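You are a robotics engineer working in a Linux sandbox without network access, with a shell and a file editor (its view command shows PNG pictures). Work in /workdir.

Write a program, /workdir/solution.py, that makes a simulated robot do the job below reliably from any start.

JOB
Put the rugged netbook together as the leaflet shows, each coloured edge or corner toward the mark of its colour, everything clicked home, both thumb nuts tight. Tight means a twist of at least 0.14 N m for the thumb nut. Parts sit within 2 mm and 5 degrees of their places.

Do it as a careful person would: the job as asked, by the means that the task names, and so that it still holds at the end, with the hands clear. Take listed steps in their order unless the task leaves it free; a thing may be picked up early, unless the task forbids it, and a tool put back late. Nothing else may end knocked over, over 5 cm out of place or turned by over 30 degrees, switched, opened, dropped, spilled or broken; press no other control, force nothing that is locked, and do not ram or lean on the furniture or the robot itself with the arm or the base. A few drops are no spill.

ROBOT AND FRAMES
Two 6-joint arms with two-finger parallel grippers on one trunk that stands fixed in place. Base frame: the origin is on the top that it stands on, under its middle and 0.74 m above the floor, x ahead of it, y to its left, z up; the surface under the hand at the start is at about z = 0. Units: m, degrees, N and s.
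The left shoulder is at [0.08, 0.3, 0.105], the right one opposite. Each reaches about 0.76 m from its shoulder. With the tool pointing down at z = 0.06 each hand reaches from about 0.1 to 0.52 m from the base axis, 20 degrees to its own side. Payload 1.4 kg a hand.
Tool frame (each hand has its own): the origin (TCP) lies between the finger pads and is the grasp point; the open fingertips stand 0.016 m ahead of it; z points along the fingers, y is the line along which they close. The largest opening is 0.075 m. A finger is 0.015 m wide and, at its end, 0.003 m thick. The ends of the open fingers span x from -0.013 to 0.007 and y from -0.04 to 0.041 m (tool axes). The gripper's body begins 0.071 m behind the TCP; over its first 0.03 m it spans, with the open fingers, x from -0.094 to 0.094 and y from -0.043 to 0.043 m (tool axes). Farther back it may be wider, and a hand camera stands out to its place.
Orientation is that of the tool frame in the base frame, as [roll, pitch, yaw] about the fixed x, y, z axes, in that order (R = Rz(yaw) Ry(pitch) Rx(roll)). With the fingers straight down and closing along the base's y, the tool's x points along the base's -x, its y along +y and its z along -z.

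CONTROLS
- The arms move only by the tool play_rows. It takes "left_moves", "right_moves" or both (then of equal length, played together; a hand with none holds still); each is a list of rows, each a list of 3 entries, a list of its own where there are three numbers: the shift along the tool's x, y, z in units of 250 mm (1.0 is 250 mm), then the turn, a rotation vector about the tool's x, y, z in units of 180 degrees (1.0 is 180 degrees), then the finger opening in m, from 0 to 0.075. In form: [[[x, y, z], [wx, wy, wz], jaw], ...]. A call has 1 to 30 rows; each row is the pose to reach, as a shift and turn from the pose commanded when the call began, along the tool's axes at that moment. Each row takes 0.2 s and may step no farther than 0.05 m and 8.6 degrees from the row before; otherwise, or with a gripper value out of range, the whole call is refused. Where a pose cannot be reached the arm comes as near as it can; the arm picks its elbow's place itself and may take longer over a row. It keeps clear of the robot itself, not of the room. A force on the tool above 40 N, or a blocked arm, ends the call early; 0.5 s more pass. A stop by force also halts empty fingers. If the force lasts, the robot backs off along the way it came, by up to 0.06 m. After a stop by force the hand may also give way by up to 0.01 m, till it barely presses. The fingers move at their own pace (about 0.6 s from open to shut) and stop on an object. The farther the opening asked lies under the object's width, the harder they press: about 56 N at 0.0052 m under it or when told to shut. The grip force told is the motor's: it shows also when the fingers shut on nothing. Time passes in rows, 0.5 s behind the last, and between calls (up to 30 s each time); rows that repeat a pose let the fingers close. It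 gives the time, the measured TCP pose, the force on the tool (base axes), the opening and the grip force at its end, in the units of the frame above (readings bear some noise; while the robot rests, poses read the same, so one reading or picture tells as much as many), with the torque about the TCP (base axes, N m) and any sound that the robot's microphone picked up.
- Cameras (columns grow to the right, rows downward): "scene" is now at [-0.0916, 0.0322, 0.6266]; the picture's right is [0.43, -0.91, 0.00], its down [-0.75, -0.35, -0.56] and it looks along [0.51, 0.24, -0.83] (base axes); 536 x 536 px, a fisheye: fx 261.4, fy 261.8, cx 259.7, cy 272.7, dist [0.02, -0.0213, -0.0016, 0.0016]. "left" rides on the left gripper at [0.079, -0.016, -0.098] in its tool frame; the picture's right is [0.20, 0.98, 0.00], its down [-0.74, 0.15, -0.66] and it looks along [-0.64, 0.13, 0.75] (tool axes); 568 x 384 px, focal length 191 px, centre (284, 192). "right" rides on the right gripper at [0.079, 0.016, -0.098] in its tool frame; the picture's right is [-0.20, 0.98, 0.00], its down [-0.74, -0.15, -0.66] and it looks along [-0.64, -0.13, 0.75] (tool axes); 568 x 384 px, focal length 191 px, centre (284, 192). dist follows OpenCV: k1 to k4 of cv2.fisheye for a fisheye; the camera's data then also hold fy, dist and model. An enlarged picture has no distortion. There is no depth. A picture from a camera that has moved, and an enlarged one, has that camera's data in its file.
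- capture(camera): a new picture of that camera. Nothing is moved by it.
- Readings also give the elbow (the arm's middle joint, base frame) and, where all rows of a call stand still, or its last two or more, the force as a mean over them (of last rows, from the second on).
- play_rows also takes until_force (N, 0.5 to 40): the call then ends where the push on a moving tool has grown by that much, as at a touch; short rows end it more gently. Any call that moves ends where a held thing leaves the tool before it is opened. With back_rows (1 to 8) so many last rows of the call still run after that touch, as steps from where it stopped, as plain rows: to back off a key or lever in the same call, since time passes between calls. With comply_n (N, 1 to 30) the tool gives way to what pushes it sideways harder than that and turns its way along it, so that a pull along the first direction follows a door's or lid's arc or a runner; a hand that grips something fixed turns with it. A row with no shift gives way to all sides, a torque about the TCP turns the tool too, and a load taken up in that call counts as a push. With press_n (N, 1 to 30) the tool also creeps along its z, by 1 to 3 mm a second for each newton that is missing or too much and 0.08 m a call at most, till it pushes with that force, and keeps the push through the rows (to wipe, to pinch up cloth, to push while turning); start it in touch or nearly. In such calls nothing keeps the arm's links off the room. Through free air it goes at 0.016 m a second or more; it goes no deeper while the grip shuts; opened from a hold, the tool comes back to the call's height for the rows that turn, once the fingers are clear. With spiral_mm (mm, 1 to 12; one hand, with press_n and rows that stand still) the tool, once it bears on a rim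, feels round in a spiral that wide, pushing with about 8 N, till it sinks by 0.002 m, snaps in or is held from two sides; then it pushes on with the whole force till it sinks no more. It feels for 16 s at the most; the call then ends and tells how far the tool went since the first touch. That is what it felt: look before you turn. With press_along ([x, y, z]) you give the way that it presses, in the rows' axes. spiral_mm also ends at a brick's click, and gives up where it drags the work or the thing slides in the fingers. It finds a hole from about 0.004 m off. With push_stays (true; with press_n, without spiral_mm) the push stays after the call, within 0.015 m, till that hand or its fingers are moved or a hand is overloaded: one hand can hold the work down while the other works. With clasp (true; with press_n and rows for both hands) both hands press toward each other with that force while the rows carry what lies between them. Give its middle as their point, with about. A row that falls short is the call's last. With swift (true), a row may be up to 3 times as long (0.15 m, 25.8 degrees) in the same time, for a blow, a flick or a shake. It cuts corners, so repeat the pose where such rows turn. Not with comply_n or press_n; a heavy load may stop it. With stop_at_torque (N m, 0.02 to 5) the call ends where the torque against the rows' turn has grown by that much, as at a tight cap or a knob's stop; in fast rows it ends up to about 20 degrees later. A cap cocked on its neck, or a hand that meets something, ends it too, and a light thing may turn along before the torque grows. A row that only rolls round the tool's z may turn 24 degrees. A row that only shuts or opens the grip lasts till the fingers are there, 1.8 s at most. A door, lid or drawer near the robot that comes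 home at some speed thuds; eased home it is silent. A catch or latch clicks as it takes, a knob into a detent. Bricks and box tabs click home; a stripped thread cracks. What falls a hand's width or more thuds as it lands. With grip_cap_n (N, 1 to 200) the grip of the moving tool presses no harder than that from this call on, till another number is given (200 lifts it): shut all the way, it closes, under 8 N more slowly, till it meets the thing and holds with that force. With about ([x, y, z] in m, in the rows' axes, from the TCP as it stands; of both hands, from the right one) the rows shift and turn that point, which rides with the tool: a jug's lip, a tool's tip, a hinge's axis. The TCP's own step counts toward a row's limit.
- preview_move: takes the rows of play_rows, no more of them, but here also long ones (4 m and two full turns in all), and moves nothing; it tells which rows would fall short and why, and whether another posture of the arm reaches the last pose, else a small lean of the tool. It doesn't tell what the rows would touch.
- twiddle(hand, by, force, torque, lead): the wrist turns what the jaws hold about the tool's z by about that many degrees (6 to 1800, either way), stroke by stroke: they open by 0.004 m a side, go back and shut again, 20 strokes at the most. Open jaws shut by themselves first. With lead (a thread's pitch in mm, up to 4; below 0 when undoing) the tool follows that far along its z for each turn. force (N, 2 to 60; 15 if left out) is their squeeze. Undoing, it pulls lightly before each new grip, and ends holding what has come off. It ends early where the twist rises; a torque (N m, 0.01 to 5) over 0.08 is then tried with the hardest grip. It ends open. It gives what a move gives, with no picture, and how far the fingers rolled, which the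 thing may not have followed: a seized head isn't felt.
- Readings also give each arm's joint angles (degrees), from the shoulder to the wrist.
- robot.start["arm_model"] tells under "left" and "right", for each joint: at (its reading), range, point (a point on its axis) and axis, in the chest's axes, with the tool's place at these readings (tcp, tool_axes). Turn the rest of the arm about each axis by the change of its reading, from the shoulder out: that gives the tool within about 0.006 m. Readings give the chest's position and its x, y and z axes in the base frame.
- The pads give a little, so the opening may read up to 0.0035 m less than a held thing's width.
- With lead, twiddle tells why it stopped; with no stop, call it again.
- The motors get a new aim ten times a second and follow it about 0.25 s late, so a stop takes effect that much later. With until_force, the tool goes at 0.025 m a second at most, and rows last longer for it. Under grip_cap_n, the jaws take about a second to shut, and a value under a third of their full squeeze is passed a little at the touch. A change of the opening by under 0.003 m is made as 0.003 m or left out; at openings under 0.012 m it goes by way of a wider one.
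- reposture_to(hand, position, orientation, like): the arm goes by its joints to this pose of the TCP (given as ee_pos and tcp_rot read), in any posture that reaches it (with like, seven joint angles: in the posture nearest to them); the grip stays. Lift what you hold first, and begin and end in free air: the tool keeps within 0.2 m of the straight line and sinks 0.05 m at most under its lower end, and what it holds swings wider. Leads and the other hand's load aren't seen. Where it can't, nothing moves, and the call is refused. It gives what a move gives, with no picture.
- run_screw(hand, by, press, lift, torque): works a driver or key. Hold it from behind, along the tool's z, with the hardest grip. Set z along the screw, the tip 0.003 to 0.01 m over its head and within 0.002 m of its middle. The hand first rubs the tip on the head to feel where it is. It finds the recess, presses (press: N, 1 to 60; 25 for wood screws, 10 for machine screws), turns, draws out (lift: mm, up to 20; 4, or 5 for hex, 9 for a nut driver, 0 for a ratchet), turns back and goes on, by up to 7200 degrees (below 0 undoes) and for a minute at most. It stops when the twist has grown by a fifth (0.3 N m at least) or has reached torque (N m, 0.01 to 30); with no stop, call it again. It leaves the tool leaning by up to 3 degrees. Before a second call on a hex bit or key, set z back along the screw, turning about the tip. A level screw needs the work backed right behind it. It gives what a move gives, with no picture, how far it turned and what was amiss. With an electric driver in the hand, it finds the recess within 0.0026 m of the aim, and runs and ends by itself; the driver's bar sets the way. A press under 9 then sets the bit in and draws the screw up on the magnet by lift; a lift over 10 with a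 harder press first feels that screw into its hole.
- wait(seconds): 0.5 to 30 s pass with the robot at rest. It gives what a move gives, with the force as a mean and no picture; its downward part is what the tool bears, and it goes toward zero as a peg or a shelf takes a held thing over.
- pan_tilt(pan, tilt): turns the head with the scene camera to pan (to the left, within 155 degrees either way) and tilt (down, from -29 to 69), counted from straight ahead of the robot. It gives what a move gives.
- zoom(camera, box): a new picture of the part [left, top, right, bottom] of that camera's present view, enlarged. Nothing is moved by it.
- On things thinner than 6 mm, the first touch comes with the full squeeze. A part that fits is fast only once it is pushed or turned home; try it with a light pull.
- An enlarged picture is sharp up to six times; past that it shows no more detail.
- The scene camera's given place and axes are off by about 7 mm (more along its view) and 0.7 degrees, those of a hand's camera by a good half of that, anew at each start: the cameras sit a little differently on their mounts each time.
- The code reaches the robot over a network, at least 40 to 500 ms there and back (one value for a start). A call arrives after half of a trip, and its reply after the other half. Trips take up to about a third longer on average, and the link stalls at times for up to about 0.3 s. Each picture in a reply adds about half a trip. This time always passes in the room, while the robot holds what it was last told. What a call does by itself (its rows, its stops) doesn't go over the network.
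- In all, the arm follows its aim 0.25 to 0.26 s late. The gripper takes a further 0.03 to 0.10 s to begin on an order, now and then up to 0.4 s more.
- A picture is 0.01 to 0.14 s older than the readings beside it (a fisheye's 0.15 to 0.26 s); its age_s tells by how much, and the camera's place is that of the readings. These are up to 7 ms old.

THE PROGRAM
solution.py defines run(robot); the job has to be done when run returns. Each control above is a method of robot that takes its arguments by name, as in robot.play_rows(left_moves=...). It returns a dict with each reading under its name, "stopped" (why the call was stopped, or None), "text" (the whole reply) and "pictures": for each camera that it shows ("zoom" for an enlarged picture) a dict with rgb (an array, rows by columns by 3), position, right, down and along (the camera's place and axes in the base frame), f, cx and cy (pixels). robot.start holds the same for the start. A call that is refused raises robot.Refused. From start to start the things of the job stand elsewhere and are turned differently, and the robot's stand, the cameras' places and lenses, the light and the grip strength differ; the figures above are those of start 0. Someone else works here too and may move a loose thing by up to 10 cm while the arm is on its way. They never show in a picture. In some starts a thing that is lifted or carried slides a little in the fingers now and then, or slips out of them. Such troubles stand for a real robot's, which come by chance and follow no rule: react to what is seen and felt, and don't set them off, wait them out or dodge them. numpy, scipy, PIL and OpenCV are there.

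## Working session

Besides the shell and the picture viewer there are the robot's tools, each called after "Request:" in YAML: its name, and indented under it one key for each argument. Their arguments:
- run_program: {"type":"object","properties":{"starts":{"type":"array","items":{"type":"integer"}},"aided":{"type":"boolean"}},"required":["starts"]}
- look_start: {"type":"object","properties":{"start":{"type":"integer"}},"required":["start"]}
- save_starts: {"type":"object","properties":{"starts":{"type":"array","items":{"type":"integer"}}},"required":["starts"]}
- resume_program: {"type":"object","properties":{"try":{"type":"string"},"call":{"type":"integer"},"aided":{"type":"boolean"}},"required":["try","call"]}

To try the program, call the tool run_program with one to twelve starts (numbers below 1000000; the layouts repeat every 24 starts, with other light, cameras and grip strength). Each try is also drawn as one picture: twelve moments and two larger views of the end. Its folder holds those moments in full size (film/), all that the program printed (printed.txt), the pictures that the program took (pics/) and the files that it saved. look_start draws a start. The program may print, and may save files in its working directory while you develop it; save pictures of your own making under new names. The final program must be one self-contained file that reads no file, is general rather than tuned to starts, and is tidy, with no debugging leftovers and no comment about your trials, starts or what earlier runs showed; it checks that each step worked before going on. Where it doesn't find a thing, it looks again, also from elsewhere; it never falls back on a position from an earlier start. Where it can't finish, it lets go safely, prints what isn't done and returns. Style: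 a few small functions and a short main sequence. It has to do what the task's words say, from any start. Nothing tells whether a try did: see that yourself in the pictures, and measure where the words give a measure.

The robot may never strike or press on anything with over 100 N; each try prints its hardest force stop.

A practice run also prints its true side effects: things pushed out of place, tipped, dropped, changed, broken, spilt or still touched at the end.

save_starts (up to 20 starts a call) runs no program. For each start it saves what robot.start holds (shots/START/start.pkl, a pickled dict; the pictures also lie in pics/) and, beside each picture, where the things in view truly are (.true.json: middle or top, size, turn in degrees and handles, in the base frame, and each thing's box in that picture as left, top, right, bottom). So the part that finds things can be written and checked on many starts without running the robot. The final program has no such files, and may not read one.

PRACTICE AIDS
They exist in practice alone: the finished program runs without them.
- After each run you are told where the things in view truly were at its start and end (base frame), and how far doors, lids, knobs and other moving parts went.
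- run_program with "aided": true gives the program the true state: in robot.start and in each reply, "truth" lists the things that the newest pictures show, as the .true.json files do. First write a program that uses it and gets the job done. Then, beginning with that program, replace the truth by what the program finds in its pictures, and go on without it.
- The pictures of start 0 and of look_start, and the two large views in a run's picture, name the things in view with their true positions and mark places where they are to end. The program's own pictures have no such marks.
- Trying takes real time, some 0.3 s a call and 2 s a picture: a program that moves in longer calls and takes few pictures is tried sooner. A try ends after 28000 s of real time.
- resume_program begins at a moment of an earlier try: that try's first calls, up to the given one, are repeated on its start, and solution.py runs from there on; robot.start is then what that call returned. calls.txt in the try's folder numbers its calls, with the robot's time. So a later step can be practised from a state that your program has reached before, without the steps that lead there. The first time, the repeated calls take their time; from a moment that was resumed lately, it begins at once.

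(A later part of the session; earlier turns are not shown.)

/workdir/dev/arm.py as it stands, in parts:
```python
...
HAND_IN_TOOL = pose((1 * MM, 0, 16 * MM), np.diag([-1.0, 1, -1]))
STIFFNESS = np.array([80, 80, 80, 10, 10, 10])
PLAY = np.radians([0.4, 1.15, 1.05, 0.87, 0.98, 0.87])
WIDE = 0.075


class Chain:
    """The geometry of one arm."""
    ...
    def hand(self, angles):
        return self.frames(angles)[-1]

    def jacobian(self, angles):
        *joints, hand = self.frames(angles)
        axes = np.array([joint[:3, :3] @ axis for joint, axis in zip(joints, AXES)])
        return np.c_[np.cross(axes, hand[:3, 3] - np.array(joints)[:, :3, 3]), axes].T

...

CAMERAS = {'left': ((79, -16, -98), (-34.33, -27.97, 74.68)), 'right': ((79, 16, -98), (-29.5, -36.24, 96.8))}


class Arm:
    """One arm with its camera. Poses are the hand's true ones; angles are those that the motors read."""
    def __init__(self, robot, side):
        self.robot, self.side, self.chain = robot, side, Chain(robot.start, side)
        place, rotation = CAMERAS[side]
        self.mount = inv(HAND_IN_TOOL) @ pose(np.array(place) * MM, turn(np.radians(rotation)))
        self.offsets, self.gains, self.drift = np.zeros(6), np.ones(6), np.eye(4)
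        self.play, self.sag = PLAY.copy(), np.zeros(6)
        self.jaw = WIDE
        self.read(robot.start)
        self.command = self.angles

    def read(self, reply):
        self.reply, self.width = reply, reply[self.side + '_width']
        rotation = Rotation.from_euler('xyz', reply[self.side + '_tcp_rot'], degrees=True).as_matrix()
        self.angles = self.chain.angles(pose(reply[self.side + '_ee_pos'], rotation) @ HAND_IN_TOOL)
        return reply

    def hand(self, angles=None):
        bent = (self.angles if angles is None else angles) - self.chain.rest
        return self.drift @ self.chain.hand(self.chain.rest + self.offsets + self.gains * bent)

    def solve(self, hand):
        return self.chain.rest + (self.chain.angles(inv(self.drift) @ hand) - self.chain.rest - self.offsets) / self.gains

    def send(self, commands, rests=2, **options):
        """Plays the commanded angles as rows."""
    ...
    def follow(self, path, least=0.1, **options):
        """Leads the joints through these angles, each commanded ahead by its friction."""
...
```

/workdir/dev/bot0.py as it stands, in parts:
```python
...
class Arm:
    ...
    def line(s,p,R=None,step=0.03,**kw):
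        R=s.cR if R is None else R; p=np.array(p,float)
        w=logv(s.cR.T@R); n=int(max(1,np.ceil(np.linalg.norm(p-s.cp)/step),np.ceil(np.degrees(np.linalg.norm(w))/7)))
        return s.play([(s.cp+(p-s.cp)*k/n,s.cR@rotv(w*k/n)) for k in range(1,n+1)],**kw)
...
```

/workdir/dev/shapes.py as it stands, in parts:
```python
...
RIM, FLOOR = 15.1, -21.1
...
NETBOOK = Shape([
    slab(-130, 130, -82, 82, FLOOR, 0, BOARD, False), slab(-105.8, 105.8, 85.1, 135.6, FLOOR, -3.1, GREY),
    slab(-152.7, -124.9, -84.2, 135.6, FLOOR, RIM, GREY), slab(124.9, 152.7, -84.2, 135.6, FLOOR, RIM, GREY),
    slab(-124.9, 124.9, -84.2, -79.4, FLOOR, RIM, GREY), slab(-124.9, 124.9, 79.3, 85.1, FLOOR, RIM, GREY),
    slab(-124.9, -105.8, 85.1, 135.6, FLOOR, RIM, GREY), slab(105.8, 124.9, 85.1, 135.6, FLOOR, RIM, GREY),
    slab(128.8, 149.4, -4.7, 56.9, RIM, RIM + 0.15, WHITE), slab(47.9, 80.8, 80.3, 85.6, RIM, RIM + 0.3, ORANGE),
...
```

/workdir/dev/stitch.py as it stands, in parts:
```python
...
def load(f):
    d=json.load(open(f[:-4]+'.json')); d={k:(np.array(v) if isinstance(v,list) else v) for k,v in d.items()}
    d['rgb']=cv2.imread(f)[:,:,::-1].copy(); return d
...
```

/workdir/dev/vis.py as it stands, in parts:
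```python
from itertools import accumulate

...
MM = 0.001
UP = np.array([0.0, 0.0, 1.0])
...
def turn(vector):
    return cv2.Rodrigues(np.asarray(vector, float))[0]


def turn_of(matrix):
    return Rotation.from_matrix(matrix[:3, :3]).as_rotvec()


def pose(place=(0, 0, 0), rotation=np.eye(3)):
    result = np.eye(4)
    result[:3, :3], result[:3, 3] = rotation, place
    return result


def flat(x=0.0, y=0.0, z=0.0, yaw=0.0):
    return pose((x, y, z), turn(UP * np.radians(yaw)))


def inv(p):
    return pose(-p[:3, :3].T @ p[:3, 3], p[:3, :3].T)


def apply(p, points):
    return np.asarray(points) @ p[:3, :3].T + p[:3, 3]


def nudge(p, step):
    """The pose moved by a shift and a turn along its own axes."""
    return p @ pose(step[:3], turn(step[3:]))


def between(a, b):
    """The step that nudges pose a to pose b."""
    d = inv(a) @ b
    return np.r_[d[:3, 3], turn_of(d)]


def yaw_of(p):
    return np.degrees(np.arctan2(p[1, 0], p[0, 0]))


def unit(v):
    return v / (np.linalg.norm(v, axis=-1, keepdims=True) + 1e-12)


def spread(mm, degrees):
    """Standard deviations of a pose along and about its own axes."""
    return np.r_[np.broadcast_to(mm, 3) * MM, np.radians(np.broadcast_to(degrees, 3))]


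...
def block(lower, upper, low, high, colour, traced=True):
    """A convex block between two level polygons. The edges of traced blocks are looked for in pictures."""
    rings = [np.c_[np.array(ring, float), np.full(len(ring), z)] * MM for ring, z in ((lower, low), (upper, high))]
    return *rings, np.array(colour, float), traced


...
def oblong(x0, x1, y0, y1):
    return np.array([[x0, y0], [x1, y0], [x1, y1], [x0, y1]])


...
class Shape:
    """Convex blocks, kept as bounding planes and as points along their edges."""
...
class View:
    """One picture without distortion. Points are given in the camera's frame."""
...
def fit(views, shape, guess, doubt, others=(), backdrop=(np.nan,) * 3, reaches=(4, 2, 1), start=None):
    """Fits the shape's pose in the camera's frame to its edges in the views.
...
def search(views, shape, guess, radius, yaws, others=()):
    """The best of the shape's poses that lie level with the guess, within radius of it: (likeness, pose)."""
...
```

```bash
cd /workdir/dev; cat > an010.py <<'E'
import pickle,numpy as np
import matplotlib
E
cat > an010.py <<'E'
import pickle,numpy as np
np.set_printoptions(precision=2,suppress=True,linewidth=200)
D=np.degrees
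from arm import *
for st in range(4):
    L=pickle.load(open(f'../runs/010_start{st}/log.pkl','rb'))
    print('start',st)
    S=[e for e in L if e['tag'].startswith('settle')]
    if st<2:
      for k in range(0,16,4):
        w=S[k]['way']; print('  way',w,' short:',*[D((e['want']-e['a'])*w) for e in S[k:k+4]], S[k+1]['r']['t']-S[k]['r']['t'])
    M=[e for e in L if e['tag']=='small']
    for j in range(6):
        d=np.array([[D(e['want']-e['before'])[j],D(e['a']-e['before'])[j]] for e in M])
        s=''
        for lo,hi in((.1,.25),(.25,.45),(.45,.8),(.8,2)):
            m=(abs(d[:,0])>lo)&(abs(d[:,0])<=hi); er=(d[m,0]-d[m,1])*np.sign(d[m,0]); s+=' | %.2f±%.2f (%d)'%(er.mean(),er.std(),m.sum())
        m=abs(d[:,0])>.25
        print('  j',j,'short',s,' bias %.2f'%(d[m,0]-d[m,1]).mean())
    for e in L:
        if e['tag']=='repo': print('  repo lag',D(e['a']-e['c']))
    A=[D(e['want']-e['a']) for e in L if e['tag']=='after']; print('  after',np.mean(A[0::2],0),np.mean(A[1::2],0),np.std(A[0::2],0))
E
python an010.py
```

```text
start 0
  way [ 1. -1. -1. -1.  1.  1.]  short: [-0.08  0.36 -0.28  0.21 -0.01  0.51] [-0.1   0.32 -0.27  0.16 -0.08 -0.25] [-0.12  0.36 -0.37  0.21 -0.08 -0.24] [-0.13  0.4  -0.44  0.24 -0.08 -0.23] 1.0
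  way [-1.  1.  1.  1.  0. -1.]  short: [-0.17 -0.08 -0.23 -0.16 -0.    1.06] [-0.18 -0.2  -0.37 -0.23 -0.   -0.12] [-0.22 -0.25 -0.33 -0.31 -0.   -0.17] [-0.22 -0.23 -0.37 -0.28 -0.   -0.16] 1.0
  way [ 1. -1.  1. -1.  1.  1.]  short: [ 0.01  0.08 -0.24 -0.16 -0.24 -0.02] [-0.11  0.09 -0.24 -0.14 -0.25 -0.19] [-0.11  0.09 -0.24 -0.14 -0.25 -0.19] [-0.11  0.07 -0.24 -0.13 -0.26 -0.2 ] 1.0999999999999996
  way [-1.  1. -1. -1. -1.  1.]  short: [-0.39 -0.41 -0.57 -0.27 -0.16 -0.26] [-0.38 -0.84 -0.86 -0.22 -0.29 -0.25] [-0.39 -0.87 -0.92 -0.19 -0.29 -0.26] [-0.39 -0.79 -0.83 -0.3  -0.28 -0.25] 1.0999999999999979
  j 0 short  | -0.10±0.13 (13) | -0.01±0.17 (18) | 0.16±0.22 (7) | 0.29±0.52 (3)  bias 0.02
  j 1 short  | -0.00±0.21 (11) | 0.14±0.21 (10) | 0.09±0.29 (9) | 0.42±0.58 (11)  bias 0.19
  j 2 short  | -0.06±0.22 (8) | -0.08±0.33 (14) | 0.05±0.28 (9) | 0.28±0.61 (13)  bias 0.12
  j 3 short  | -0.05±0.14 (10) | -0.05±0.21 (12) | 0.01±0.30 (9) | 0.53±0.63 (9)  bias -0.20
  j 4 short  | -0.12±0.17 (10) | -0.14±0.31 (11) | 0.18±0.25 (16) | 0.06±0.38 (5)  bias -0.02
  j 5 short  | -0.23±0.19 (9) | -0.04±0.20 (14) | -0.13±0.13 (11) | 0.19±0.43 (8)  bias 0.05
  repo lag [-0.47  1.21 -0.71 -0.69 -0.01  1.57]
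  after [-0.15 -0.2  -0.42 -0.08 -0.21 -0.23] [ 0.15 -0.08  0.1   0.22  0.09  0.13] [0.03 0.24 0.35 0.1  0.09 0.08]
start 1
  way [ 1. -1. -1. -1.  1.  1.]  short: [ 0.04  0.41 -0.18  0.09 -0.08  0.68] [-0.03  0.26 -0.26 -0.05 -0.28 -0.21] [-0.08  0.27 -0.29 -0.07 -0.18 -0.15] [-0.09  0.2  -0.25 -0.13 -0.21 -0.15] 1.2000000000000002
  way [-1.  1.  1.  1. -1. -1.]  short: [-0.11  0.05 -0.46  0.13 -0.27  1.09] [-0.17 -0.09 -0.62  0.   -0.27 -0.03] [-0.2  -0.15 -0.59 -0.06 -0.23  0.  ] [-0.17 -0.2  -0.55 -0.09 -0.31 -0.02] 1.4000000000000004
  way [ 1. -1.  1. -1.  1.  1.]  short: [-0.02  0.23 -0.14  0.23 -0.06  0.91] [-0.09  0.1  -0.43 -0.26 -0.05 -0.22] [-0.1   0.07 -0.46 -0.26 -0.05 -0.21] [-0.11  0.05 -0.49 -0.27 -0.05 -0.19] 1.3000000000000007
  way [-1.  1. -1.  0. -1.  1.]  short: [-0.11 -0.08  0.23  0.   -0.3   0.11] [-0.15 -0.21  0.08  0.   -0.34 -0.33] [-0.16 -0.24  0.04  0.   -0.34 -0.34] [-0.17 -0.27 -0.02  0.   -0.33 -0.35] 1.1999999999999993
  j 0 short  | -0.09±0.13 (13) | -0.02±0.15 (18) | -0.01±0.21 (7) | 0.27±0.41 (3)  bias 0.03
  j 1 short  | 0.02±0.16 (11) | 0.05±0.26 (10) | 0.10±0.22 (9) | 0.42±0.62 (11)  bias 0.10
  j 2 short  | -0.11±0.18 (8) | -0.17±0.31 (14) | -0.06±0.27 (9) | 0.21±0.56 (13)  bias 0.09
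  j 3 short  | -0.05±0.17 (10) | 0.02±0.19 (12) | 0.02±0.23 (9) | 0.53±0.62 (9)  bias -0.21
  j 4 short  | -0.11±0.13 (10) | -0.09±0.13 (11) | 0.00±0.25 (16) | 0.33±0.38 (5)  bias 0.05
  j 5 short  | -0.17±0.22 (9) | -0.19±0.21 (14) | -0.20±0.26 (11) | -0.02±0.23 (8)  bias -0.01
  repo lag [-0.57  1.23 -0.56 -0.38  0.12  1.67]
  after [-0.05 -0.25 -0.44  0.05  0.02 -0.26] [-0.02 -0.    0.19 -0.12  0.13  0.3 ] [0.05 0.09 0.12 0.09 0.09 0.11]
start 2
  j 0 short  | -0.09±0.14 (13) | -0.04±0.09 (18) | 0.04±0.21 (7) | -0.18±0.06 (3)  bias 0.03
  j 1 short  | 0.01±0.16 (11) | 0.11±0.15 (10) | 0.11±0.28 (9) | 0.48±0.54 (11)  bias 0.13
  j 2 short  | -0.17±0.23 (8) | 0.08±0.20 (14) | 0.08±0.32 (9) | 0.19±0.52 (13)  bias 0.17
  j 3 short  | -0.03±0.16 (10) | 0.07±0.25 (12) | 0.21±0.31 (9) | 0.34±0.55 (9)  bias -0.19
  j 4 short  | -0.14±0.12 (10) | -0.00±0.19 (11) | 0.07±0.29 (16) | 0.18±0.35 (5)  bias 0.02
  j 5 short  | -0.06±0.11 (9) | 0.06±0.15 (14) | 0.02±0.24 (11) | 0.21±0.22 (8)  bias 0.07
  repo lag [-0.48  0.99 -0.3  -0.59  0.01  1.68]
  after [-0.07 -0.2  -0.32 -0.06 -0.14 -0.07] [ 0.04 -0.01  0.2  -0.07  0.22  0.07] [0.03 0.24 0.16 0.   0.04 0.08]
start 3
  j 0 short  | -0.05±0.15 (13) | -0.00±0.13 (18) | 0.24±0.09 (7) | 0.35±0.43 (3)  bias -0.10
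  j 1 short  | -0.01±0.13 (11) | 0.05±0.15 (10) | 0.16±0.36 (9) | 0.43±0.61 (11)  bias 0.22
  j 2 short  | -0.02±0.17 (8) | 0.04±0.23 (14) | -0.15±0.42 (9) | 0.36±0.57 (13)  bias 0.06
  j 3 short  | 0.09±0.43 (10) | 0.06±0.20 (12) | 0.27±0.35 (9) | 0.52±0.45 (9)  bias -0.08
  j 4 short  | -0.21±0.15 (10) | -0.20±0.20 (11) | 0.01±0.33 (16) | 0.59±0.50 (5)  bias 0.09
  j 5 short  | -0.01±0.12 (9) | 0.03±0.17 (14) | 0.21±0.24 (11) | 0.27±0.32 (8)  bias 0.16
  repo lag [-0.57  0.93 -0.37 -1.07  0.06  1.57]
  after [ 0.01 -0.35 -0.17 -0.07 -0.36  0.08] [ 0.01  0.23 -0.19 -0.05  0.4   0.01] [0.05 0.04 0.19 0.14 0.12 0.06]
```

```bash
cd /workdir/dev; cat > an010b.py <<'E'
import pickle,numpy as np
np.set_printoptions(precision=2,suppress=True,linewidth=220,floatmode='fixed',sign=' ')
D=np.degrees
from arm import *
for st in (0,):
    L=pickle.load(open(f'../runs/010_start{st}/log.pkl','rb'))
    C=Chain(pickle.load(open(f'../shots/{st}/start.pkl','rb')),'left')
    for e in L:
        if e['tag'] in('small','after'):
            print(D(e['want']-e['before']),D(e['a']-e['before']),D(e['c']-e['a']),(C.hand(e['a'])-C.hand(e['want']))[:3,3]*1e3)
E
python an010b.py
```

```text
[-0.04  1.17  1.30 -0.43  0.21 -0.53] [ 0.07  1.43  1.39 -0.52  0.32 -0.77] [-0.07  0.89  0.96 -0.78  0.88 -0.64] [ 0.14  1.07 -1.56]
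[-0.26 -0.17  0.62 -0.44  0.20 -0.67] [-0.35 -0.17  0.88 -0.52  0.34 -0.75] [-0.31 -1.16  0.79 -0.78  0.84 -0.78] [-0.87  0.43 -0.97]
[ 0.53  0.46 -0.42  0.60 -0.71 -0.26] [ 0.37  0.45 -0.41  0.88 -0.57 -0.17] [ 0.56  1.16 -1.05  0.60 -1.11 -0.96] [-1.29  0.02  0.33]
[-0.04  0.24 -0.22 -0.36 -0.08 -0.24] [-0.04  0.45 -0.42 -0.43  0.02 -0.56] [ 0.04  0.94 -0.85 -0.80 -0.02 -0.56] [ 1.33  0.09 -0.37]
[-0.33  0.06 -0.16  0.14 -0.24  0.35] [-0.34 -0.03 -0.10  0.34 -0.43  0.54] [-0.39  0.03 -1.11  0.67 -0.79  0.69] [-1.33 -0.35  0.43]
[-0.63  0.21  0.68 -0.10  0.73 -0.00] [-0.54  0.51  0.37  0.10  0.93 -0.06] [-0.49  0.84  1.37 -0.10  0.78  0.06] [ 0.92  0.86 -0.13]
[-0.12  0.19  0.79  0.72 -0.06  0.41] [-0.02  0.43  0.82  0.85 -0.08  0.22] [-0.50  0.91  1.03  0.73  0.08  1.06] [-0.66  0.88 -0.95]
[ 0.05  0.46 -0.14  0.38  0.34  0.69] [ 0.12  0.68 -0.34  0.66  0.44  0.58] [-0.12  0.92 -0.84  0.59  0.88  0.98] [-0.05  0.82  0.02]
[-0.31  0.18  0.34  0.37 -0.39  0.29] [-0.26  0.48  0.70  0.53 -0.41  0.16] [-0.44  0.85  0.69  0.72 -0.96  1.00] [-2.56  1.26 -2.04]
[ 1.37 -1.05  1.42  1.17  0.97 -0.06] [ 1.36 -0.65  1.46  1.49  1.11  0.04] [ 0.41 -1.56  1.01  0.55  0.84 -0.04] [-1.70  0.97 -1.19]
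[-0.21  0.24  0.34 -0.19  0.03 -0.05] [-0.39  0.13  0.80 -0.42 -0.10 -0.01] [-0.22  1.26  0.59 -0.63  0.10  0.01] [-1.68 -0.65 -1.13]
[-1.38  0.70  0.34 -1.41  0.66 -1.45] [-1.52  0.87  0.65 -1.68  0.57 -1.74] [-0.26  0.98  0.74 -0.61  1.07 -0.58] [-0.96 -0.35 -1.90]
[ 0.41  0.02  0.69 -0.69  0.55 -0.69] [ 0.31 -0.01  0.90 -0.83  0.57 -0.79] [ 0.50  0.01  0.84 -0.73  0.95 -0.77] [-0.59 -0.07 -0.62]
[-0.11  0.75  0.10 -0.39 -0.41  0.62] [-0.25  0.91 -0.14 -0.43 -0.42  0.64] [-0.26  0.98  0.14 -0.83 -0.97  0.85] [ 1.02 -1.11 -0.15]
[-0.22 -0.30 -0.17  0.07  0.04  0.25] [-0.16 -0.27  0.09 -0.11  0.11  0.35] [-0.46 -1.18 -1.30  0.11 -0.11  0.77] [-0.53  0.64 -1.05]
[-0.34 -0.14  0.51  0.20  0.73 -0.21] [-0.24  0.00  0.51  0.07  0.48 -0.25] [-0.50 -1.29  1.05  1.01  1.24 -0.83] [ 0.22 -0.47 -0.84]
[ 0.16  0.28  1.04 -1.06 -0.28  1.23] [ 0.48  0.06  0.15 -0.28 -0.54  0.61] [ 0.08  1.37  1.94 -1.65 -0.72  1.49] [ 2.29  0.17  4.32]
[ 0.26 -0.07  0.26 -0.39 -0.11 -0.34] [ 0.40 -0.04 -0.04  0.07 -0.63 -0.78] [ 0.26  0.04  1.35 -1.34 -0.46 -0.43] [-0.54 -0.55  1.35]
[ 0.24 -0.36  0.32  0.71 -0.60  0.58] [ 0.35 -0.76  1.11  0.69 -0.66  0.84] [ 0.29 -0.75  0.27  0.89 -0.92  0.62] [-3.57  1.43 -0.34]
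[-0.10 -0.06 -0.01  0.38  0.22 -0.15] [ 0.00  0.02  0.01  0.66  0.32 -0.39] [-0.00 -0.02 -0.01  0.59  0.88 -0.63] [-0.94  1.33  0.21]
[-0.69  1.09  1.14  0.03 -0.47  1.48] [-0.40  0.18  0.62  0.02 -0.26  0.68] [-0.69  2.06  1.57 -0.02 -1.19  1.67] [ 4.87  0.72  4.41]
[-0.25  0.30  0.25  0.13  0.37  0.34] [ 0.03  0.03 -0.04  0.10  0.46  0.17] [-0.68  1.42  1.34  0.90  0.89  1.05] [ 2.55  0.66  1.57]
[ 0.74  1.08 -0.76 -1.08  0.51  0.64] [ 0.56  0.72 -0.77  0.37  0.08  0.81] [ 0.58  1.51 -1.04 -2.31  1.41  0.71] [-5.84 -0.17  4.09]
[-0.08  0.33  0.05  0.06 -0.24  0.02] [-0.07  0.03 -0.03  0.20 -0.39 -0.03] [ 0.07  1.45  0.03 -0.20 -0.83  0.03] [ 0.12 -0.47  1.53]
[ 0.07 -1.23  1.45  0.21 -1.48  0.82] [-0.17 -1.37  2.00  0.37 -1.53  1.12] [ 0.17 -1.02  0.50  0.71 -0.93  0.57] [-3.81  0.06 -0.37]
[ 0.27 -0.54 -0.94  0.52 -0.91  0.23] [ 0.23 -0.38 -1.14  0.80 -1.07  0.65] [ 0.44 -1.31 -0.84  0.59 -0.82  0.45] [-0.51 -0.88  0.45]
[ 0.31  1.39 -1.28 -0.00  0.73 -0.97] [ 0.34  1.48 -1.37 -0.08  0.71 -1.09] [ 0.37  1.06 -0.96  0.08  1.00 -0.75] [ 0.71 -0.10 -0.31]
[-0.70  0.36 -0.66 -0.17  0.60 -0.04] [-0.99  0.18 -0.58 -0.29  0.61 -0.01] [-0.11  1.33 -1.13 -0.75  0.97  0.01] [-0.16 -1.20  0.28]
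[ 0.33  0.21  0.33 -0.30 -0.34 -0.34] [ 0.27  0.16  0.78 -0.54 -0.36 -0.16] [ 0.46  1.20  0.60 -0.62 -0.96 -1.05] [-1.50  0.11 -1.27]
[ 0.40 -0.01 -1.01  0.52 -0.55  0.63] [ 0.44 -0.05 -1.36  0.79 -0.72  0.83] [ 0.36  0.05 -0.70  0.60 -0.80  0.67] [ 0.65 -0.86  1.45]
[-0.12  0.02  0.87 -1.22  0.24 -0.91] [-0.31  0.04  0.66 -0.98  0.38 -1.05] [-0.21 -0.04  1.26 -1.11  0.83 -0.73] [ 0.06 -0.25  0.86]
[-0.03  1.47 -0.95  1.39  0.90 -0.06] [ 0.02  1.75 -1.09  1.54  1.07  0.08] [-0.02  0.87 -0.91  0.72  0.81 -0.08] [ 0.04  0.69 -0.47]
[ 0.25  0.08  0.12  0.33 -0.35  0.27] [ 0.19 -0.01  0.40  0.41 -0.39  0.58] [ 0.46  0.01  0.77  0.79 -0.94  0.56] [-1.85  0.06 -0.05]
[-0.28  0.79  0.45 -0.02 -0.12  0.60] [-0.34  0.62  0.60 -0.02 -0.06  0.70] [-0.33  1.32  0.90  0.02 -1.05  0.77] [-0.64  0.12  0.32]
[-1.24  0.63  0.87  0.90 -0.53  0.89] [-0.22  0.01  0.01  0.08  0.13  0.21] [-1.42  1.76  1.91  1.69 -1.64  1.55] [ 10.69   2.75   1.78]
[-0.11 -0.07  0.03 -0.31 -0.07 -0.40] [ 0.07 -0.06 -0.12 -0.02  0.16 -0.44] [-0.58  0.06  0.12 -1.16 -0.16 -0.83] [ 0.25  1.47  0.88]
[ 0.20  0.28 -0.29  0.16  0.26  0.39] [ 0.30  0.20 -0.20  0.22  0.47  0.66] [ 0.30  1.23 -1.14  0.81  0.77  0.59] [-0.25  1.02  0.24]
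[-0.23  1.44  1.42  0.01  0.76  1.24] [-0.32  0.08  0.11  0.15  0.25  0.96] [-0.30  2.51  2.36 -0.15  1.49  1.15] [ 7.51 -4.87  7.35]
[-0.07  1.09  0.60 -0.62  0.80  0.21] [ 0.26  0.03 -0.08 -0.06 -0.01  0.04] [-0.26  2.21  1.73 -1.43  1.79  1.04] [ 2.45 -2.21  6.24]
[-0.09 -0.34 -0.02 -0.06 -0.06  0.07] [-0.01 -0.24 -0.03  0.06 -0.16 -0.08] [ 0.01 -1.25  0.03 -0.06  0.16  0.08] [-0.49  0.28 -0.06]
[-0.60  0.69  0.29  0.52  0.63  0.13] [-0.43  0.15  0.06  0.13  0.41  0.49] [-0.58  1.69  1.29  1.26  1.21  0.51] [ 3.22 -1.61  1.46]
[ 0.17  0.06  0.26  0.03  0.25  0.40] [ 0.29 -0.14  0.10 -0.04  0.07  0.38] [ 0.27  0.14  1.21  0.04  1.16  0.88] [ 1.30 -0.59  0.82]
[-0.45 -0.99 -0.32  0.76 -0.18  0.27] [-0.53 -0.81 -0.19  0.50 -0.31  0.41] [-0.32 -1.33 -1.18  1.13 -0.86  0.72] [-0.21 -0.79 -1.46]
[ 0.18 -0.18 -0.25  0.29  0.05 -0.01] [ 0.31 -0.01 -0.32  0.34  0.10 -0.01] [ 0.27 -1.31 -0.98  0.82 -0.10  0.01] [ 0.27  0.64 -0.34]
[ 0.32 -0.33  0.16 -0.14 -0.26  0.14] [ 0.12 -0.08  0.46 -0.27 -0.20  0.55] [ 0.60 -1.40  0.75 -0.74 -1.04  0.46] [-1.66 -0.32 -1.77]
[-0.27  0.71 -0.48  0.02 -0.76 -0.54] [-0.45  0.80 -0.64  0.48 -0.57 -0.54] [-0.23  1.06 -0.89 -0.48 -1.17 -0.87] [-1.01  0.34  1.00]
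[ 0.31  0.23  0.05 -0.22  0.05 -0.39] [ 0.31 -0.03  0.05 -0.01  0.21 -0.29] [ 0.39  1.41 -0.05 -1.08 -0.21 -0.97] [-0.31  0.61  1.40]
[ 0.65  0.44  0.33 -1.28 -0.76  0.22] [ 0.16  0.08 -0.02 -0.06 -0.21  0.60] [ 0.89  1.51  1.40 -2.09 -1.53  0.49] [-2.43  0.43  4.60]
[-0.32  1.48  1.27 -1.04  0.27  0.59] [-0.85  0.32 -0.05 -0.02  1.33  0.99] [ 0.13  2.30  2.37 -1.90 -0.08  0.47] [ 4.97 -0.93  8.71]
[-0.15  0.17  0.32 -0.13 -0.21  0.26] [-0.33 -0.11  0.14 -0.11 -0.00  0.32] [-0.22  1.44  1.23 -0.89 -1.18  0.81] [ 1.17 -0.61  1.39]
[ 1.52  1.69  2.74  1.77  2.01  8.38] [ 1.63  1.54  3.63  1.81  2.10  8.54] [ 0.28  1.29  0.17  0.83  0.90  0.71] [-4.23  2.10 -2.02]
[-4.12 -3.86 -4.88 -4.04 -4.08 -8.16] [-4.34 -4.01 -4.63 -4.42 -4.10 -8.21] [-0.17 -1.00 -1.30 -0.49 -0.96 -0.82] [ 0.03 -1.37 -0.39]
[ 4.23  4.15  3.75  4.38  4.02  8.05] [ 4.36  4.56  4.06  4.37  4.29  8.39] [ 0.27  0.74  0.74  0.89  0.71  0.53] [-1.39  1.73 -2.72]
[-4.13 -4.41 -4.31 -3.98 -4.27 -8.34] [-4.43 -4.46 -4.38 -4.04 -4.38 -8.42] [-0.10 -1.10 -0.98 -0.81 -0.86 -0.79] [-0.21 -1.99  0.51]
[ 4.30  4.05  4.07  4.06  4.12  8.08] [ 4.49  4.38  4.12  4.27  4.41  8.27] [ 0.21  0.82  1.00  0.66  0.69  0.68] [-0.87  2.03 -1.32]
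[-4.19 -4.33 -4.05 -4.21 -4.29 -8.19] [-4.12 -3.89 -4.54 -4.43 -4.43 -8.44] [-0.47 -1.59 -0.57 -0.65 -0.84 -0.62] [ 3.02 -1.10 -0.29]
```

```bash
cd /workdir/dev; python - <<'E'
s=open('shapes.py').read()
s+='''

def fingers(width):
    """Both fingers in the hand's frame at this opening (m)."""
    levels = [(0, 6, -0.15, 2.93), (26.3, 29.3, 0.75, 7.54), (66, 64.2, 3.34, 24.3)]
    blocks = []
    for side in (1, -1):
        rings = [oblong(-6, back, *sorted(side * (width / MM / 2 + np.array(faces)))) for _, back, *faces in levels]
        blocks += [block(rings[k], rings[k + 1], levels[k][0], levels[k + 1][0], (60, 60, 60)) for k in (0, 1)]
    return Shape(blocks, MM)
'''
open('shapes.py','w').write(s)
s=open('arm.py').read()
s=s.replace("PLAY = np.radians([0.4, 1.15, 1.05, 0.87, 0.98, 0.87])","PLAY = np.radians([0.32, 1.05, 0.9, 0.72, 0.86, 0.72])")
s+='''
    def move(self, hand, step=0.02, **options):
        """Moves the hand along a straight line."""
        here = self.hand()
        count = int(np.linalg.norm(between(here, hand) * [1, 1, 1, 0.2, 0.2, 0.2]) / step) + 1
        self.follow([self.reach(nudge(here, between(here, hand) * k / count)) for k in range(1, count + 1)], **options)

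    def reach(self, hand):
        """The angles for this pose or, if it lies too far out, for its place with the fingers leaning outward."""
        across = np.cross(unit((hand[:3, 3] - self.chain.links[0]) * [1, 1, 0]), UP)
        leaning = [pose(hand[:3, 3], turn(across * np.radians(lean)) @ hand[:3, :3]) for lean in range(70)]
        angles = self.solve(np.array(leaning))
        room = self.chain.room(np.c_[angles[:, :5], np.zeros(70)])
        return angles[np.argmax(room > min(2, room.max() - 0.1))]

    def travel(self, hand, height=CRUISE):
        """Rises, swings over and comes down to the pose, unless that lies higher."""
        here = self.hand()
        ends = [pose([*end[:2, 3], max(end[2, 3], height)], end[:3, :3]) for end in (here, hand)]
        if here[2, 3] < height - 0.01:
            self.move(ends[0], rests=0)
        first, last = map(self.reach, ends)
        path = []
        for share in np.linspace(0, 1, int(np.abs((last - first) * [1.4, 1.4, 1.4, 1, 1, 1]).max() / 0.12) + 2)[1:]:
            passing = self.hand(first + share * (last - first))
            passing[2, 3] = ends[0][2, 3] + share * (ends[1][2, 3] - ends[0][2, 3])
            path.append(self.reach(passing))
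        self.follow(path, rests=3 * int(hand[2, 3] >= height))
        if hand[2, 3] < height:
            self.move(hand)

    def grip(self, opening, rests=3, **options):
        self.jaw = min(opening, WIDE)
        self.send([self.command], rests, **options)

    def look(self, point=None, zoom=1.0):
        """A picture by the hand's camera, enlarged about a point."""
        if zoom > 1:
            seen = apply(inv(self.hand() @ self.mount), point)
            lens = self.robot.start['pictures'][self.side]
            centre = np.array([lens['cx'], lens['cy']])
            middle = np.clip(centre + lens['f'] * seen[:2] / seen[2], centre / zoom, 2 * centre - centre / zoom)
            reply = self.robot.zoom(camera=self.side, box=[*(middle - centre / zoom).tolist(), *(middle + centre / zoom).tolist()])
        else:
            reply = self.robot.capture(camera=self.side)
        view = View(*self.read(reply)['pictures'].values())
        view.place, view.blind = self.hand() @ self.mount, [(fingers(self.width), inv(self.mount))]
        return view
'''
s=s.replace("WIDE = 0.075\n","WIDE, CRUISE = 0.075, 0.08\n")
open('arm.py','w').write(s)
E
cat > calib.py <<'E'
from scipy.optimize import least_squares
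from arm import *


# ---------------------------------------------------------------- calibration

def find_fingers(arm):
    """Finds where the camera sits relative to the fingertips."""
    tips = guess = inv(arm.mount)
    for zoom, reaches in ((1.5, (10, 8, 6, 4, 2, 1)), (3, (1.5, 1, 0.6))):
        view = arm.look(arm.hand()[:3, 3] + 0.012 * UP, zoom)
        tips, share, _ = fit([view], fingers(arm.width), guess, spread(5, 0.4), reaches=reaches, start=tips)
        arm.mount = inv(tips)
    return share


def viewpoints(arm, netbook, count):
    """Hand poses of varied posture from which the camera overlooks the netbook."""
    found = []
    for x, y, yaw, lean in product(np.arange(0.18, 0.39, 0.04), np.arange(-0.24, 0.25, 0.04), range(-180, 180, 30), (0, -15)):
        hand = flat(x, netbook[1, 3] + y, CRUISE, yaw) @ pose(rotation=turn([0, np.radians(lean), 0]))
        seen, angles = apply(inv(hand @ arm.mount), netbook[:3, 3]), arm.solve(hand)
        apart = np.linalg.norm(hand[:2, 3] - arm.chain.links[0, :2] * [1, -1])
        if arm.chain.room(angles) > 3 and seen[2] > 0.85 * np.linalg.norm(seen) and apart > 0.3:
            found.append((seen[2], angles))
    nearest = min(distance for distance, _ in found)
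    found = np.array([angles for distance, angles in found if distance < nearest + 0.1])
    chosen = [found[np.abs(found - arm.angles).max(1).argmin()]]
    while len(chosen) < count:
        gaps = np.linalg.norm((found[:, None] - chosen) * [1, 1.5, 1.5, 2, 2, 0.6], axis=2).min(1)
        chosen.append(found[gaps.argmax()])
    return [arm.hand(angles) for angles in sorted(chosen, key=lambda angles: angles[5])]


def sight_netbook(arm, netbook):
    """One wide look at the netbook from an arm that isn't calibrated yet."""
    view = arm.look()
    _, guess = search([view], NETBOOK, inv(view.place) @ netbook, 0.05, range(-9, 10, 3), view.blind)
    place, share, covariance = fit([view], NETBOOK, guess, spread(10, 3), view.blind, reaches=(10, 8, 6, 4, 2, 1, 1))
    return arm, arm.angles, place, share, covariance


def calibrate(arms, netbook, sightings):
    """Fits the joints' errors and the netbook's place to the sightings."""
    def adopt(values):
        for arm, errors in zip(arms, values[3:].reshape(2, 2, 6)):
            arm.offsets, arm.gains = errors[0] * np.radians(1.5), 1 + errors[1] * 0.012
        return netbook @ flat(*values[:2] * 0.03, 0, values[2] * 3)

    def misses(values):
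        place = adopt(values)
        return np.concatenate([values, *[
            np.linalg.solve(np.linalg.cholesky(covariance + np.diag(spread(0.4, 0.12) ** 2)),
                            between(seen, inv(arm.hand(angles) @ arm.mount) @ place))
            for arm, angles, seen, share, covariance in sightings if share > 0.55]])

    return adopt(least_squares(misses, np.zeros(27), loss='soft_l1', f_scale=2, max_nfev=12).x)
E
sed -i 's/from itertools import accumulate/from itertools import accumulate, product/' vis.py
cat > exp2.py <<'E'
import sys; sys.path.insert(0,'/workdir/dev')
from calib import *
import pickle,time
np.set_printoptions(precision=2,suppress=True,linewidth=200)
LOG=[]; F=open('log.txt','w')
def log(*a): print(*a,file=F,flush=True)
def note(A,tag,**kw):
    LOG.append(dict(tag=tag,side=A.side,a=A.angles,c=A.command,r={k:v for k,v in A.reply.items() if k!='pictures'},**kw))
def tiles(robot,tag):
    out=[]
    for u in (170,260,350):
        for v in (215,305):
            r=robot.zoom(camera='scene',box=[u-60,v-60,u+60,v+60]); p=r['pictures']['zoom']; out.append(p)
            LOG.append(dict(tag=tag,pic=p,r={k:v for k,v in r.items() if k!='pictures'}))
    return out
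def run(robot):
    arms=[Arm(robot,s) for s in('left','right')]
    robot.pan_tilt(pan=12,tilt=52); robot.wait(seconds=.5)
    tiles(robot,'scene0')
    for A,sg in zip(arms,(1,-1)):
        log(A.side,'fingers',find_fingers(A),A.mount[:3,3]*1e3)
        A.park=flat(.06,.3*sg,.1,70*sg)@flat(.17); A.travel(A.park)
    V=[View(p) for p in tiles(robot,'scene1')]
    sc,g=search(V,NETBOOK,inv(V[0].told)@flat(.29,.12,.021,-90),.16,range(-12,13,4))
    N=V[0].told@g; log('scene',sc,N[:3,3],yaw_of(N))
    S=[]
    for A in arms:
        for H in viewpoints(A,N,7):
            A.travel(H); S.append(sight_netbook(A,N)); log(A.side,'%.2f'%S[-1][3],np.degrees(A.angles),np.degrees(A.miss),A.reply['t'])
        A.travel(A.park)
    N=calibrate(arms,N,S); log('N',N[:3,3]*1e3,yaw_of(N))
    for A in arms: log(np.degrees(A.offsets),(A.gains-1)*100)
    for A,a,seen,sh,cov in S: log(A.side,between(seen,inv(A.hand(a)@A.mount)@N)*[1e3,1e3,1e3,57.3,57.3,57.3])
    LOG.append(dict(tag='S',S=[(s[0].side,s[0].mount,*s[1:]) for s in S],N=N))
    # touch the right rail with both arms
    for A in arms:
        P=apply(N,np.array([139,-35,RIM])*MM); head=np.degrees(np.arctan2(*(P-A.chain.links[0])[1::-1]))
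        H=flat(*P,head+30)
        if A.chain.room(A.solve(flat(z=.01)@H))<3: continue
        A.jaw=0.0; A.travel(flat(z=.015)@H)
        def see(tag):
            v=A.look(H[:3,3],1.5); pl,sh,cov=fit([v],NETBOOK,inv(v.place)@N,spread(5,1),v.blind,reaches=(4,2,1,1))
            hand=inv(pl)@inv(A.mount); note(A,tag,hand=hand,model=inv(N)@A.hand())
            log(tag,A.side,'%.2f'%sh,'seen',hand[:3,3]*1e3,np.degrees(turn_of(hand@inv(inv(N)@H))),'model',(inv(N)@A.hand())[:3,3]*1e3,'lag',np.degrees(A.command-A.angles),A.reply[A.side+'_ft_force'])
        see('hover')
        A.move(flat(z=-.003)@H,step=.005); see('touch')
        base=A.angles; J=A.chain.jacobian(base)
        for f in (5,10,20,28):
            A.send([base+J[:3].T@[0,0,-f]/STIFFNESS],rests=4); log(A.reply.get(A.side+'_mean force')); see('push%d'%f)
            if A.reply['stopped']: break
        A.send([base]); A.travel(A.park)
    # park turned the other way for more scene tiles
    pickle.dump(LOG,open('log.pkl','wb'))
E
cp exp2.py ../solution.py; python -c "import exp2"; rm log.txt
```

```text
(no output)
```

Request:
run_program:
  starts: [0,4,6,7]

```text
start 0: the program crashed; ended at 3 s after 9 calls; force stops 0; side effects: none; picture: runs/011_start0/film.png
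truly, at the start (base frame, m): processor middle [0.176, -0.091, 0.014], turned 7.0 degrees; blower fan middle [0.487, 0.285, 0.006], turned 106.0 degrees; copper heat sink middle [0.374, -0.286, 0.009], turned 82.0 degrees; slim disk middle [0.499, 0.421, 0.005], turned 0.0 degrees; charging inlet middle [0.479, -0.025, 0.006], turned -136.0 degrees; speaker middle [0.139, 0.057, 0.006], turned -3.0 degrees; speaker middle [0.468, 0.171, 0.006], turned 124.0 degrees; service cover middle [0.15, 0.533, 0.006], turned -101.0 degrees; spring clip middle [0.215, -0.272, 0.014], turned -23.0 degrees; blue memory board middle [0.245, -0.102, 0.014], turned -83.0 degrees; blue memory board middle [0.258, -0.206, 0.014], turned -83.0 degrees; wireless card middle [0.185, -0.16, 0.014], turned -83.0 degrees; coin cell middle [0.193, -0.22, 0.014], turned -83.0 degrees; netbook battery middle [0.416, 0.479, 0.01], turned -90.0 degrees; rubber foot middle [0.32, 0.336, 0.007], turned -8.0 degrees; rubber foot middle [0.66, 0.398, 0.007], turned -59.0 degrees
truly, at the end (base frame, m): processor middle [0.176, -0.091, 0.014], turned 7.0 degrees; blower fan middle [0.487, 0.285, 0.006], turned 106.0 degrees; copper heat sink middle [0.374, -0.286, 0.009], turned 82.0 degrees; slim disk middle [0.499, 0.421, 0.005], turned 0.0 degrees; charging inlet middle [0.479, -0.025, 0.006], turned -136.0 degrees; speaker middle [0.139, 0.057, 0.006], turned -3.0 degrees; speaker middle [0.468, 0.171, 0.006], turned 124.0 degrees; service cover middle [0.15, 0.533, 0.006], turned -101.0 degrees; spring clip middle [0.215, -0.272, 0.014], turned -23.0 degrees; blue memory board middle [0.245, -0.102, 0.014], turned -83.0 degrees; blue memory board middle [0.258, -0.206, 0.014], turned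 -83.0 degrees; wireless card middle [0.185, -0.16, 0.014], turned -83.0 degrees; coin cell middle [0.193, -0.22, 0.014], turned -83.0 degrees; netbook battery middle [0.416, 0.479, 0.01], turned -90.0 degrees; rubber foot middle [0.32, 0.336, 0.007], turned -8.0 degrees; rubber foot middle [0.159, 0.291, 0.007], turned 154.0 degrees
Traceback (most recent call last):
  File "solution.py", line 21, in run
    log(A.side,'fingers',find_fingers(A),A.mount[:3,3]*1e3)
                         ~~~~~~~~~~~~^^^
  File "/workdir/dev/calib.py", line 11, in find_fingers
    view = arm.look(arm.hand()[:3, 3] + 0.012 * UP, zoom)
  File "/workdir/dev/arm.py", line 170, in look
    view = View(*self.read(reply)['pictures'].values())
                 ~~~~~~~~~^^^^^^^
  File "/workdir/dev/arm.py", line 80, in read
    self.reply, self.width = reply, reply[self.side + '_width']
                                    ~~~~~^^^^^^^^^^^^^^^^^^^^^^
KeyError: 'left_width'

start 4: the program crashed; ended at 6 s after 9 calls; force stops 0; side effects: none; picture: runs/011_start4/film.png
truly, at the start (base frame, m): processor middle [0.245, -0.161, 0.014], turned 2.0 degrees; blower fan middle [0.682, 0.312, 0.006], turned -2.0 degrees; copper heat sink middle [0.542, -0.376, 0.003], turned -24.0 degrees; slim disk middle [0.49, 0.111, 0.005], turned 7.0 degrees; charging inlet middle [0.412, 0.233, 0.006], turned 70.0 degrees; speaker middle [0.555, -0.256, 0.006], turned 176.0 degrees; speaker middle [0.125, -0.021, 0.006], turned -54.0 degrees; service cover middle [0.244, 0.459, 0.006], turned 82.0 degrees; spring clip middle [0.266, -0.346, 0.014], turned -28.0 degrees; blue memory board middle [0.313, -0.179, 0.014], turned -88.0 degrees; blue memory board middle [0.316, -0.284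, 0.014], turned -88.0 degrees; wireless card middle [0.247, -0.231, 0.014], turned -88.0 degrees; coin cell middle [0.249, -0.291, 0.014], turned -88.0 degrees; thumb nut middle [0.545, -0.395, 0.005], turned 23.0 degrees; thumb nut middle [0.381, -0.419, 0.005], turned -93.0 degrees; netbook battery middle [0.533, 0.512, 0.01], turned 86.0 degrees
truly, at the end (base frame, m): processor middle [0.245, -0.161, 0.014], turned 2.0 degrees; blower fan middle [0.682, 0.312, 0.006], turned -2.0 degrees; copper heat sink middle [0.542, -0.376, 0.003], turned -24.0 degrees; slim disk middle [0.49, 0.111, 0.005], turned 7.0 degrees; charging inlet middle [0.412, 0.233, 0.006], turned 70.0 degrees; speaker middle [0.555, -0.256, 0.006], turned 176.0 degrees; speaker middle [0.125, -0.021, 0.006], turned -54.0 degrees; service cover middle [0.244, 0.459, 0.006], turned 82.0 degrees; spring clip middle [0.266, -0.346, 0.014], turned -28.0 degrees; blue memory board middle [0.313, -0.179, 0.014], turned -88.0 degrees; blue memory board middle [0.316, -0.284, 0.014], turned -88.0 degrees; wireless card middle [0.247, -0.231, 0.014], turned -88.0 degrees; coin cell middle [0.249, -0.291, 0.014], turned -88.0 degrees; thumb nut middle [0.545, -0.395, 0.005], turned 23.0 degrees; thumb nut middle [0.381, -0.419, 0.005], turned -93.0 degrees; netbook battery middle [0.533, 0.512, 0.01], turned 86.0 degrees
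Traceback (most recent call last):
  File "solution.py", line 21, in run
    log(A.side,'fingers',find_fingers(A),A.mount[:3,3]*1e3)
                         ~~~~~~~~~~~~^^^
  File "/workdir/dev/calib.py", line 11, in find_fingers
    view = arm.look(arm.hand()[:3, 3] + 0.012 * UP, zoom)
  File "/workdir/dev/arm.py", line 170, in look
    view = View(*self.read(reply)['pictures'].values())
                 ~~~~~~~~~^^^^^^^
  File "/workdir/dev/arm.py", line 80, in read
    self.reply, self.width = reply, reply[self.side + '_width']
                                    ~~~~~^^^^^^^^^^^^^^^^^^^^^^
KeyError: 'left_width'

start 6: the program crashed; ended at 5 s after 9 calls; force stops 0; side effects: none; picture: runs/011_start6/film.png
truly, at the start (base frame, m): processor middle [0.239, -0.215, 0.014], turned 0.0 degrees; blower fan middle [0.489, 0.157, 0.006], turned -81.0 degrees; copper heat sink middle [0.412, -0.337, 0.011], turned 102.0 degrees; slim disk middle [0.474, 0.012, 0.005], turned -168.0 degrees; charging inlet middle [0.475, -0.102, 0.006], turned 46.0 degrees; speaker middle [0.502, -0.292, 0.006], turned 42.0 degrees; speaker middle [0.289, -0.475, 0.006], turned 141.0 degrees; service cover middle [0.242, 0.397, 0.006], turned -91.0 degrees; spring clip middle [0.254, -0.4, 0.014], turned -30.0 degrees; blue memory board middle [0.306, -0.235, 0.014], turned -90.0 degrees; blue memory board middle [0.306, -0.34, 0.014], turned -90.0 degrees; wireless card middle [0.239, -0.285, 0.014], turned -90.0 degrees; thumb nut middle [0.612, -0.34, 0.005], turned -28.0 degrees; thumb nut middle [0.493, -0.189, 0.005], turned -3.0 degrees; netbook battery middle [0.45, 0.308, 0.01], turned 89.0 degrees; rubber foot middle [0.534, 0.306, 0.007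], turned -117.0 degrees
truly, at the end (base frame, m): processor middle [0.239, -0.215, 0.014], turned 0.0 degrees; blower fan middle [0.489, 0.157, 0.006], turned -81.0 degrees; copper heat sink middle [0.412, -0.337, 0.011], turned 102.0 degrees; slim disk middle [0.474, 0.012, 0.005], turned -168.0 degrees; charging inlet middle [0.475, -0.102, 0.006], turned 46.0 degrees; speaker middle [0.502, -0.292, 0.006], turned 42.0 degrees; speaker middle [0.289, -0.475, 0.006], turned 141.0 degrees; service cover middle [0.242, 0.397, 0.006], turned -91.0 degrees; spring clip middle [0.254, -0.4, 0.014], turned -30.0 degrees; blue memory board middle [0.306, -0.235, 0.014], turned -90.0 degrees; blue memory board middle [0.306, -0.34, 0.014], turned -90.0 degrees; wireless card middle [0.239, -0.285, 0.014], turned -90.0 degrees; coin cell middle [0.239, -0.345, 0.014], turned -90.0 degrees; thumb nut middle [0.612, -0.34, 0.005], turned -28.0 degrees; thumb nut middle [0.493, -0.189, 0.005], turned -3.0 degrees; netbook battery middle [0.45, 0.308, 0.01], turned 89.0 degrees
Traceback (most recent call last):
  File "solution.py", line 21, in run
    log(A.side,'fingers',find_fingers(A),A.mount[:3,3]*1e3)
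                         ~~~~~~~~~~~~^^^
  File "/workdir/dev/calib.py", line 11, in find_fingers
    view = arm.look(arm.hand()[:3, 3] + 0.012 * UP, zoom)
  File "/workdir/dev/arm.py", line 170, in look
    view = View(*self.read(reply)['pictures'].values())
                 ~~~~~~~~~^^^^^^^
  File "/workdir/dev/arm.py", line 80, in read
    self.reply, self.width = reply, reply[self.side + '_width']
                                    ~~~~~^^^^^^^^^^^^^^^^^^^^^^
KeyError: 'left_width'

start 7: the program crashed; ended at 3 s after 9 calls; force stops 0; side effects: none; picture: runs/011_start7/film.png
truly, at the start (base frame, m): processor middle [0.166, -0.014, 0.014], turned 3.0 degrees; blower fan middle [0.43, 0.301, 0.006], turned 2.0 degrees; copper heat sink middle [0.316, -0.269, 0.006], turned -80.0 degrees; slim disk middle [0.42, 0.211, 0.005], turned 3.0 degrees; charging inlet middle [0.414, 0.094, 0.006], turned 59.0 degrees; speaker middle [0.41, -0.011, 0.006], turned 80.0 degrees; speaker middle [0.494, -0.082, 0.006], turned 132.0 degrees; service cover middle [0.062, 0.517, 0.006], turned 8.0 degrees; spring clip middle [0.19, -0.198, 0.014], turned -28.0 degrees; blue memory board middle [0.234, -0.031, 0.014], turned -87.0 degrees; blue memory board middle [0.239, -0.136, 0.014], turned -87.0 degrees; wireless card middle [0.17, -0.084, 0.014], turned -87.0 degrees; coin cell middle [0.173, -0.144, 0.014], turned -87.0 degrees; thumb nut middle [0.469, -0.197, 0.005], turned 91.0 degrees; thumb nut middle [0.4, -0.097, 0.005], turned -33.0 degrees; netbook battery middle [0.361, 0.549, 0.01], turned -98.0 degrees
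truly, at the end (base frame, m): processor middle [0.166, -0.014, 0.014], turned 3.0 degrees; blower fan middle [0.43, 0.301, 0.006], turned 2.0 degrees; copper heat sink middle [0.316, -0.269, 0.006], turned -80.0 degrees; slim disk middle [0.42, 0.211, 0.005], turned 3.0 degrees; charging inlet middle [0.414, 0.094, 0.006], turned 59.0 degrees; speaker middle [0.41, -0.011, 0.006], turned 80.0 degrees; speaker middle [0.494, -0.082, 0.006], turned 132.0 degrees; service cover middle [0.062, 0.517, 0.006], turned 8.0 degrees; spring clip middle [0.19, -0.198, 0.014], turned -28.0 degrees; blue memory board middle [0.234, -0.031, 0.014], turned -87.0 degrees; blue memory board middle [0.239, -0.136, 0.014], turned -87.0 degrees; wireless card middle [0.17, -0.084, 0.014], turned -87.0 degrees; coin cell middle [0.173, -0.144, 0.014], turned -87.0 degrees; thumb nut middle [0.469, -0.197, 0.005], turned 91.0 degrees; thumb nut middle [0.4, -0.097, 0.005], turned -33.0 degrees; netbook battery middle [0.361, 0.549, 0.01], turned -98.0 degrees
Traceback (most recent call last):
  File "solution.py", line 21, in run
    log(A.side,'fingers',find_fingers(A),A.mount[:3,3]*1e3)
                         ~~~~~~~~~~~~^^^
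  File "/workdir/dev/calib.py", line 11, in find_fingers
    view = arm.look(arm.hand()[:3, 3] + 0.012 * UP, zoom)
  File "/workdir/dev/arm.py", line 170, in look
    view = View(*self.read(reply)['pictures'].values())
                 ~~~~~~~~~^^^^^^^
  File "/workdir/dev/arm.py", line 80, in read
    self.reply, self.width = reply, reply[self.side + '_width']
                                    ~~~~~^^^^^^^^^^^^^^^^^^^^^^
KeyError: 'left_width'
```

```bash
cd /workdir/dev; python - <<'E'
s=open('arm.py').read()
s=s.replace('''CAMERAS = {'left': ((79, -16, -98), (-34.33, -27.97, 74.68)), 'right': ((79, 16, -98), (-29.5, -36.24, 96.8))}


''','')
s=s.replace('''        place, rotation = CAMERAS[side]
        self.mount = inv(HAND_IN_TOOL) @ pose(np.array(place) * MM, turn(np.radians(rotation)))
''','')
s=s.replace('''        self.command = self.angles

    def read''','''        self.command = self.angles
        self.mount = self.told_mount = inv(self.hand()) @ View(robot.start['pictures'][side]).told

    def read''')
s=s.replace('''        view = View(*self.read(reply)['pictures'].values())
''','''        view = View(*reply['pictures'].values())
        self.angles = self.chain.angles(view.told @ inv(self.told_mount))
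''')
open('arm.py','w').write(s)
E
```

```text
(no output)
```

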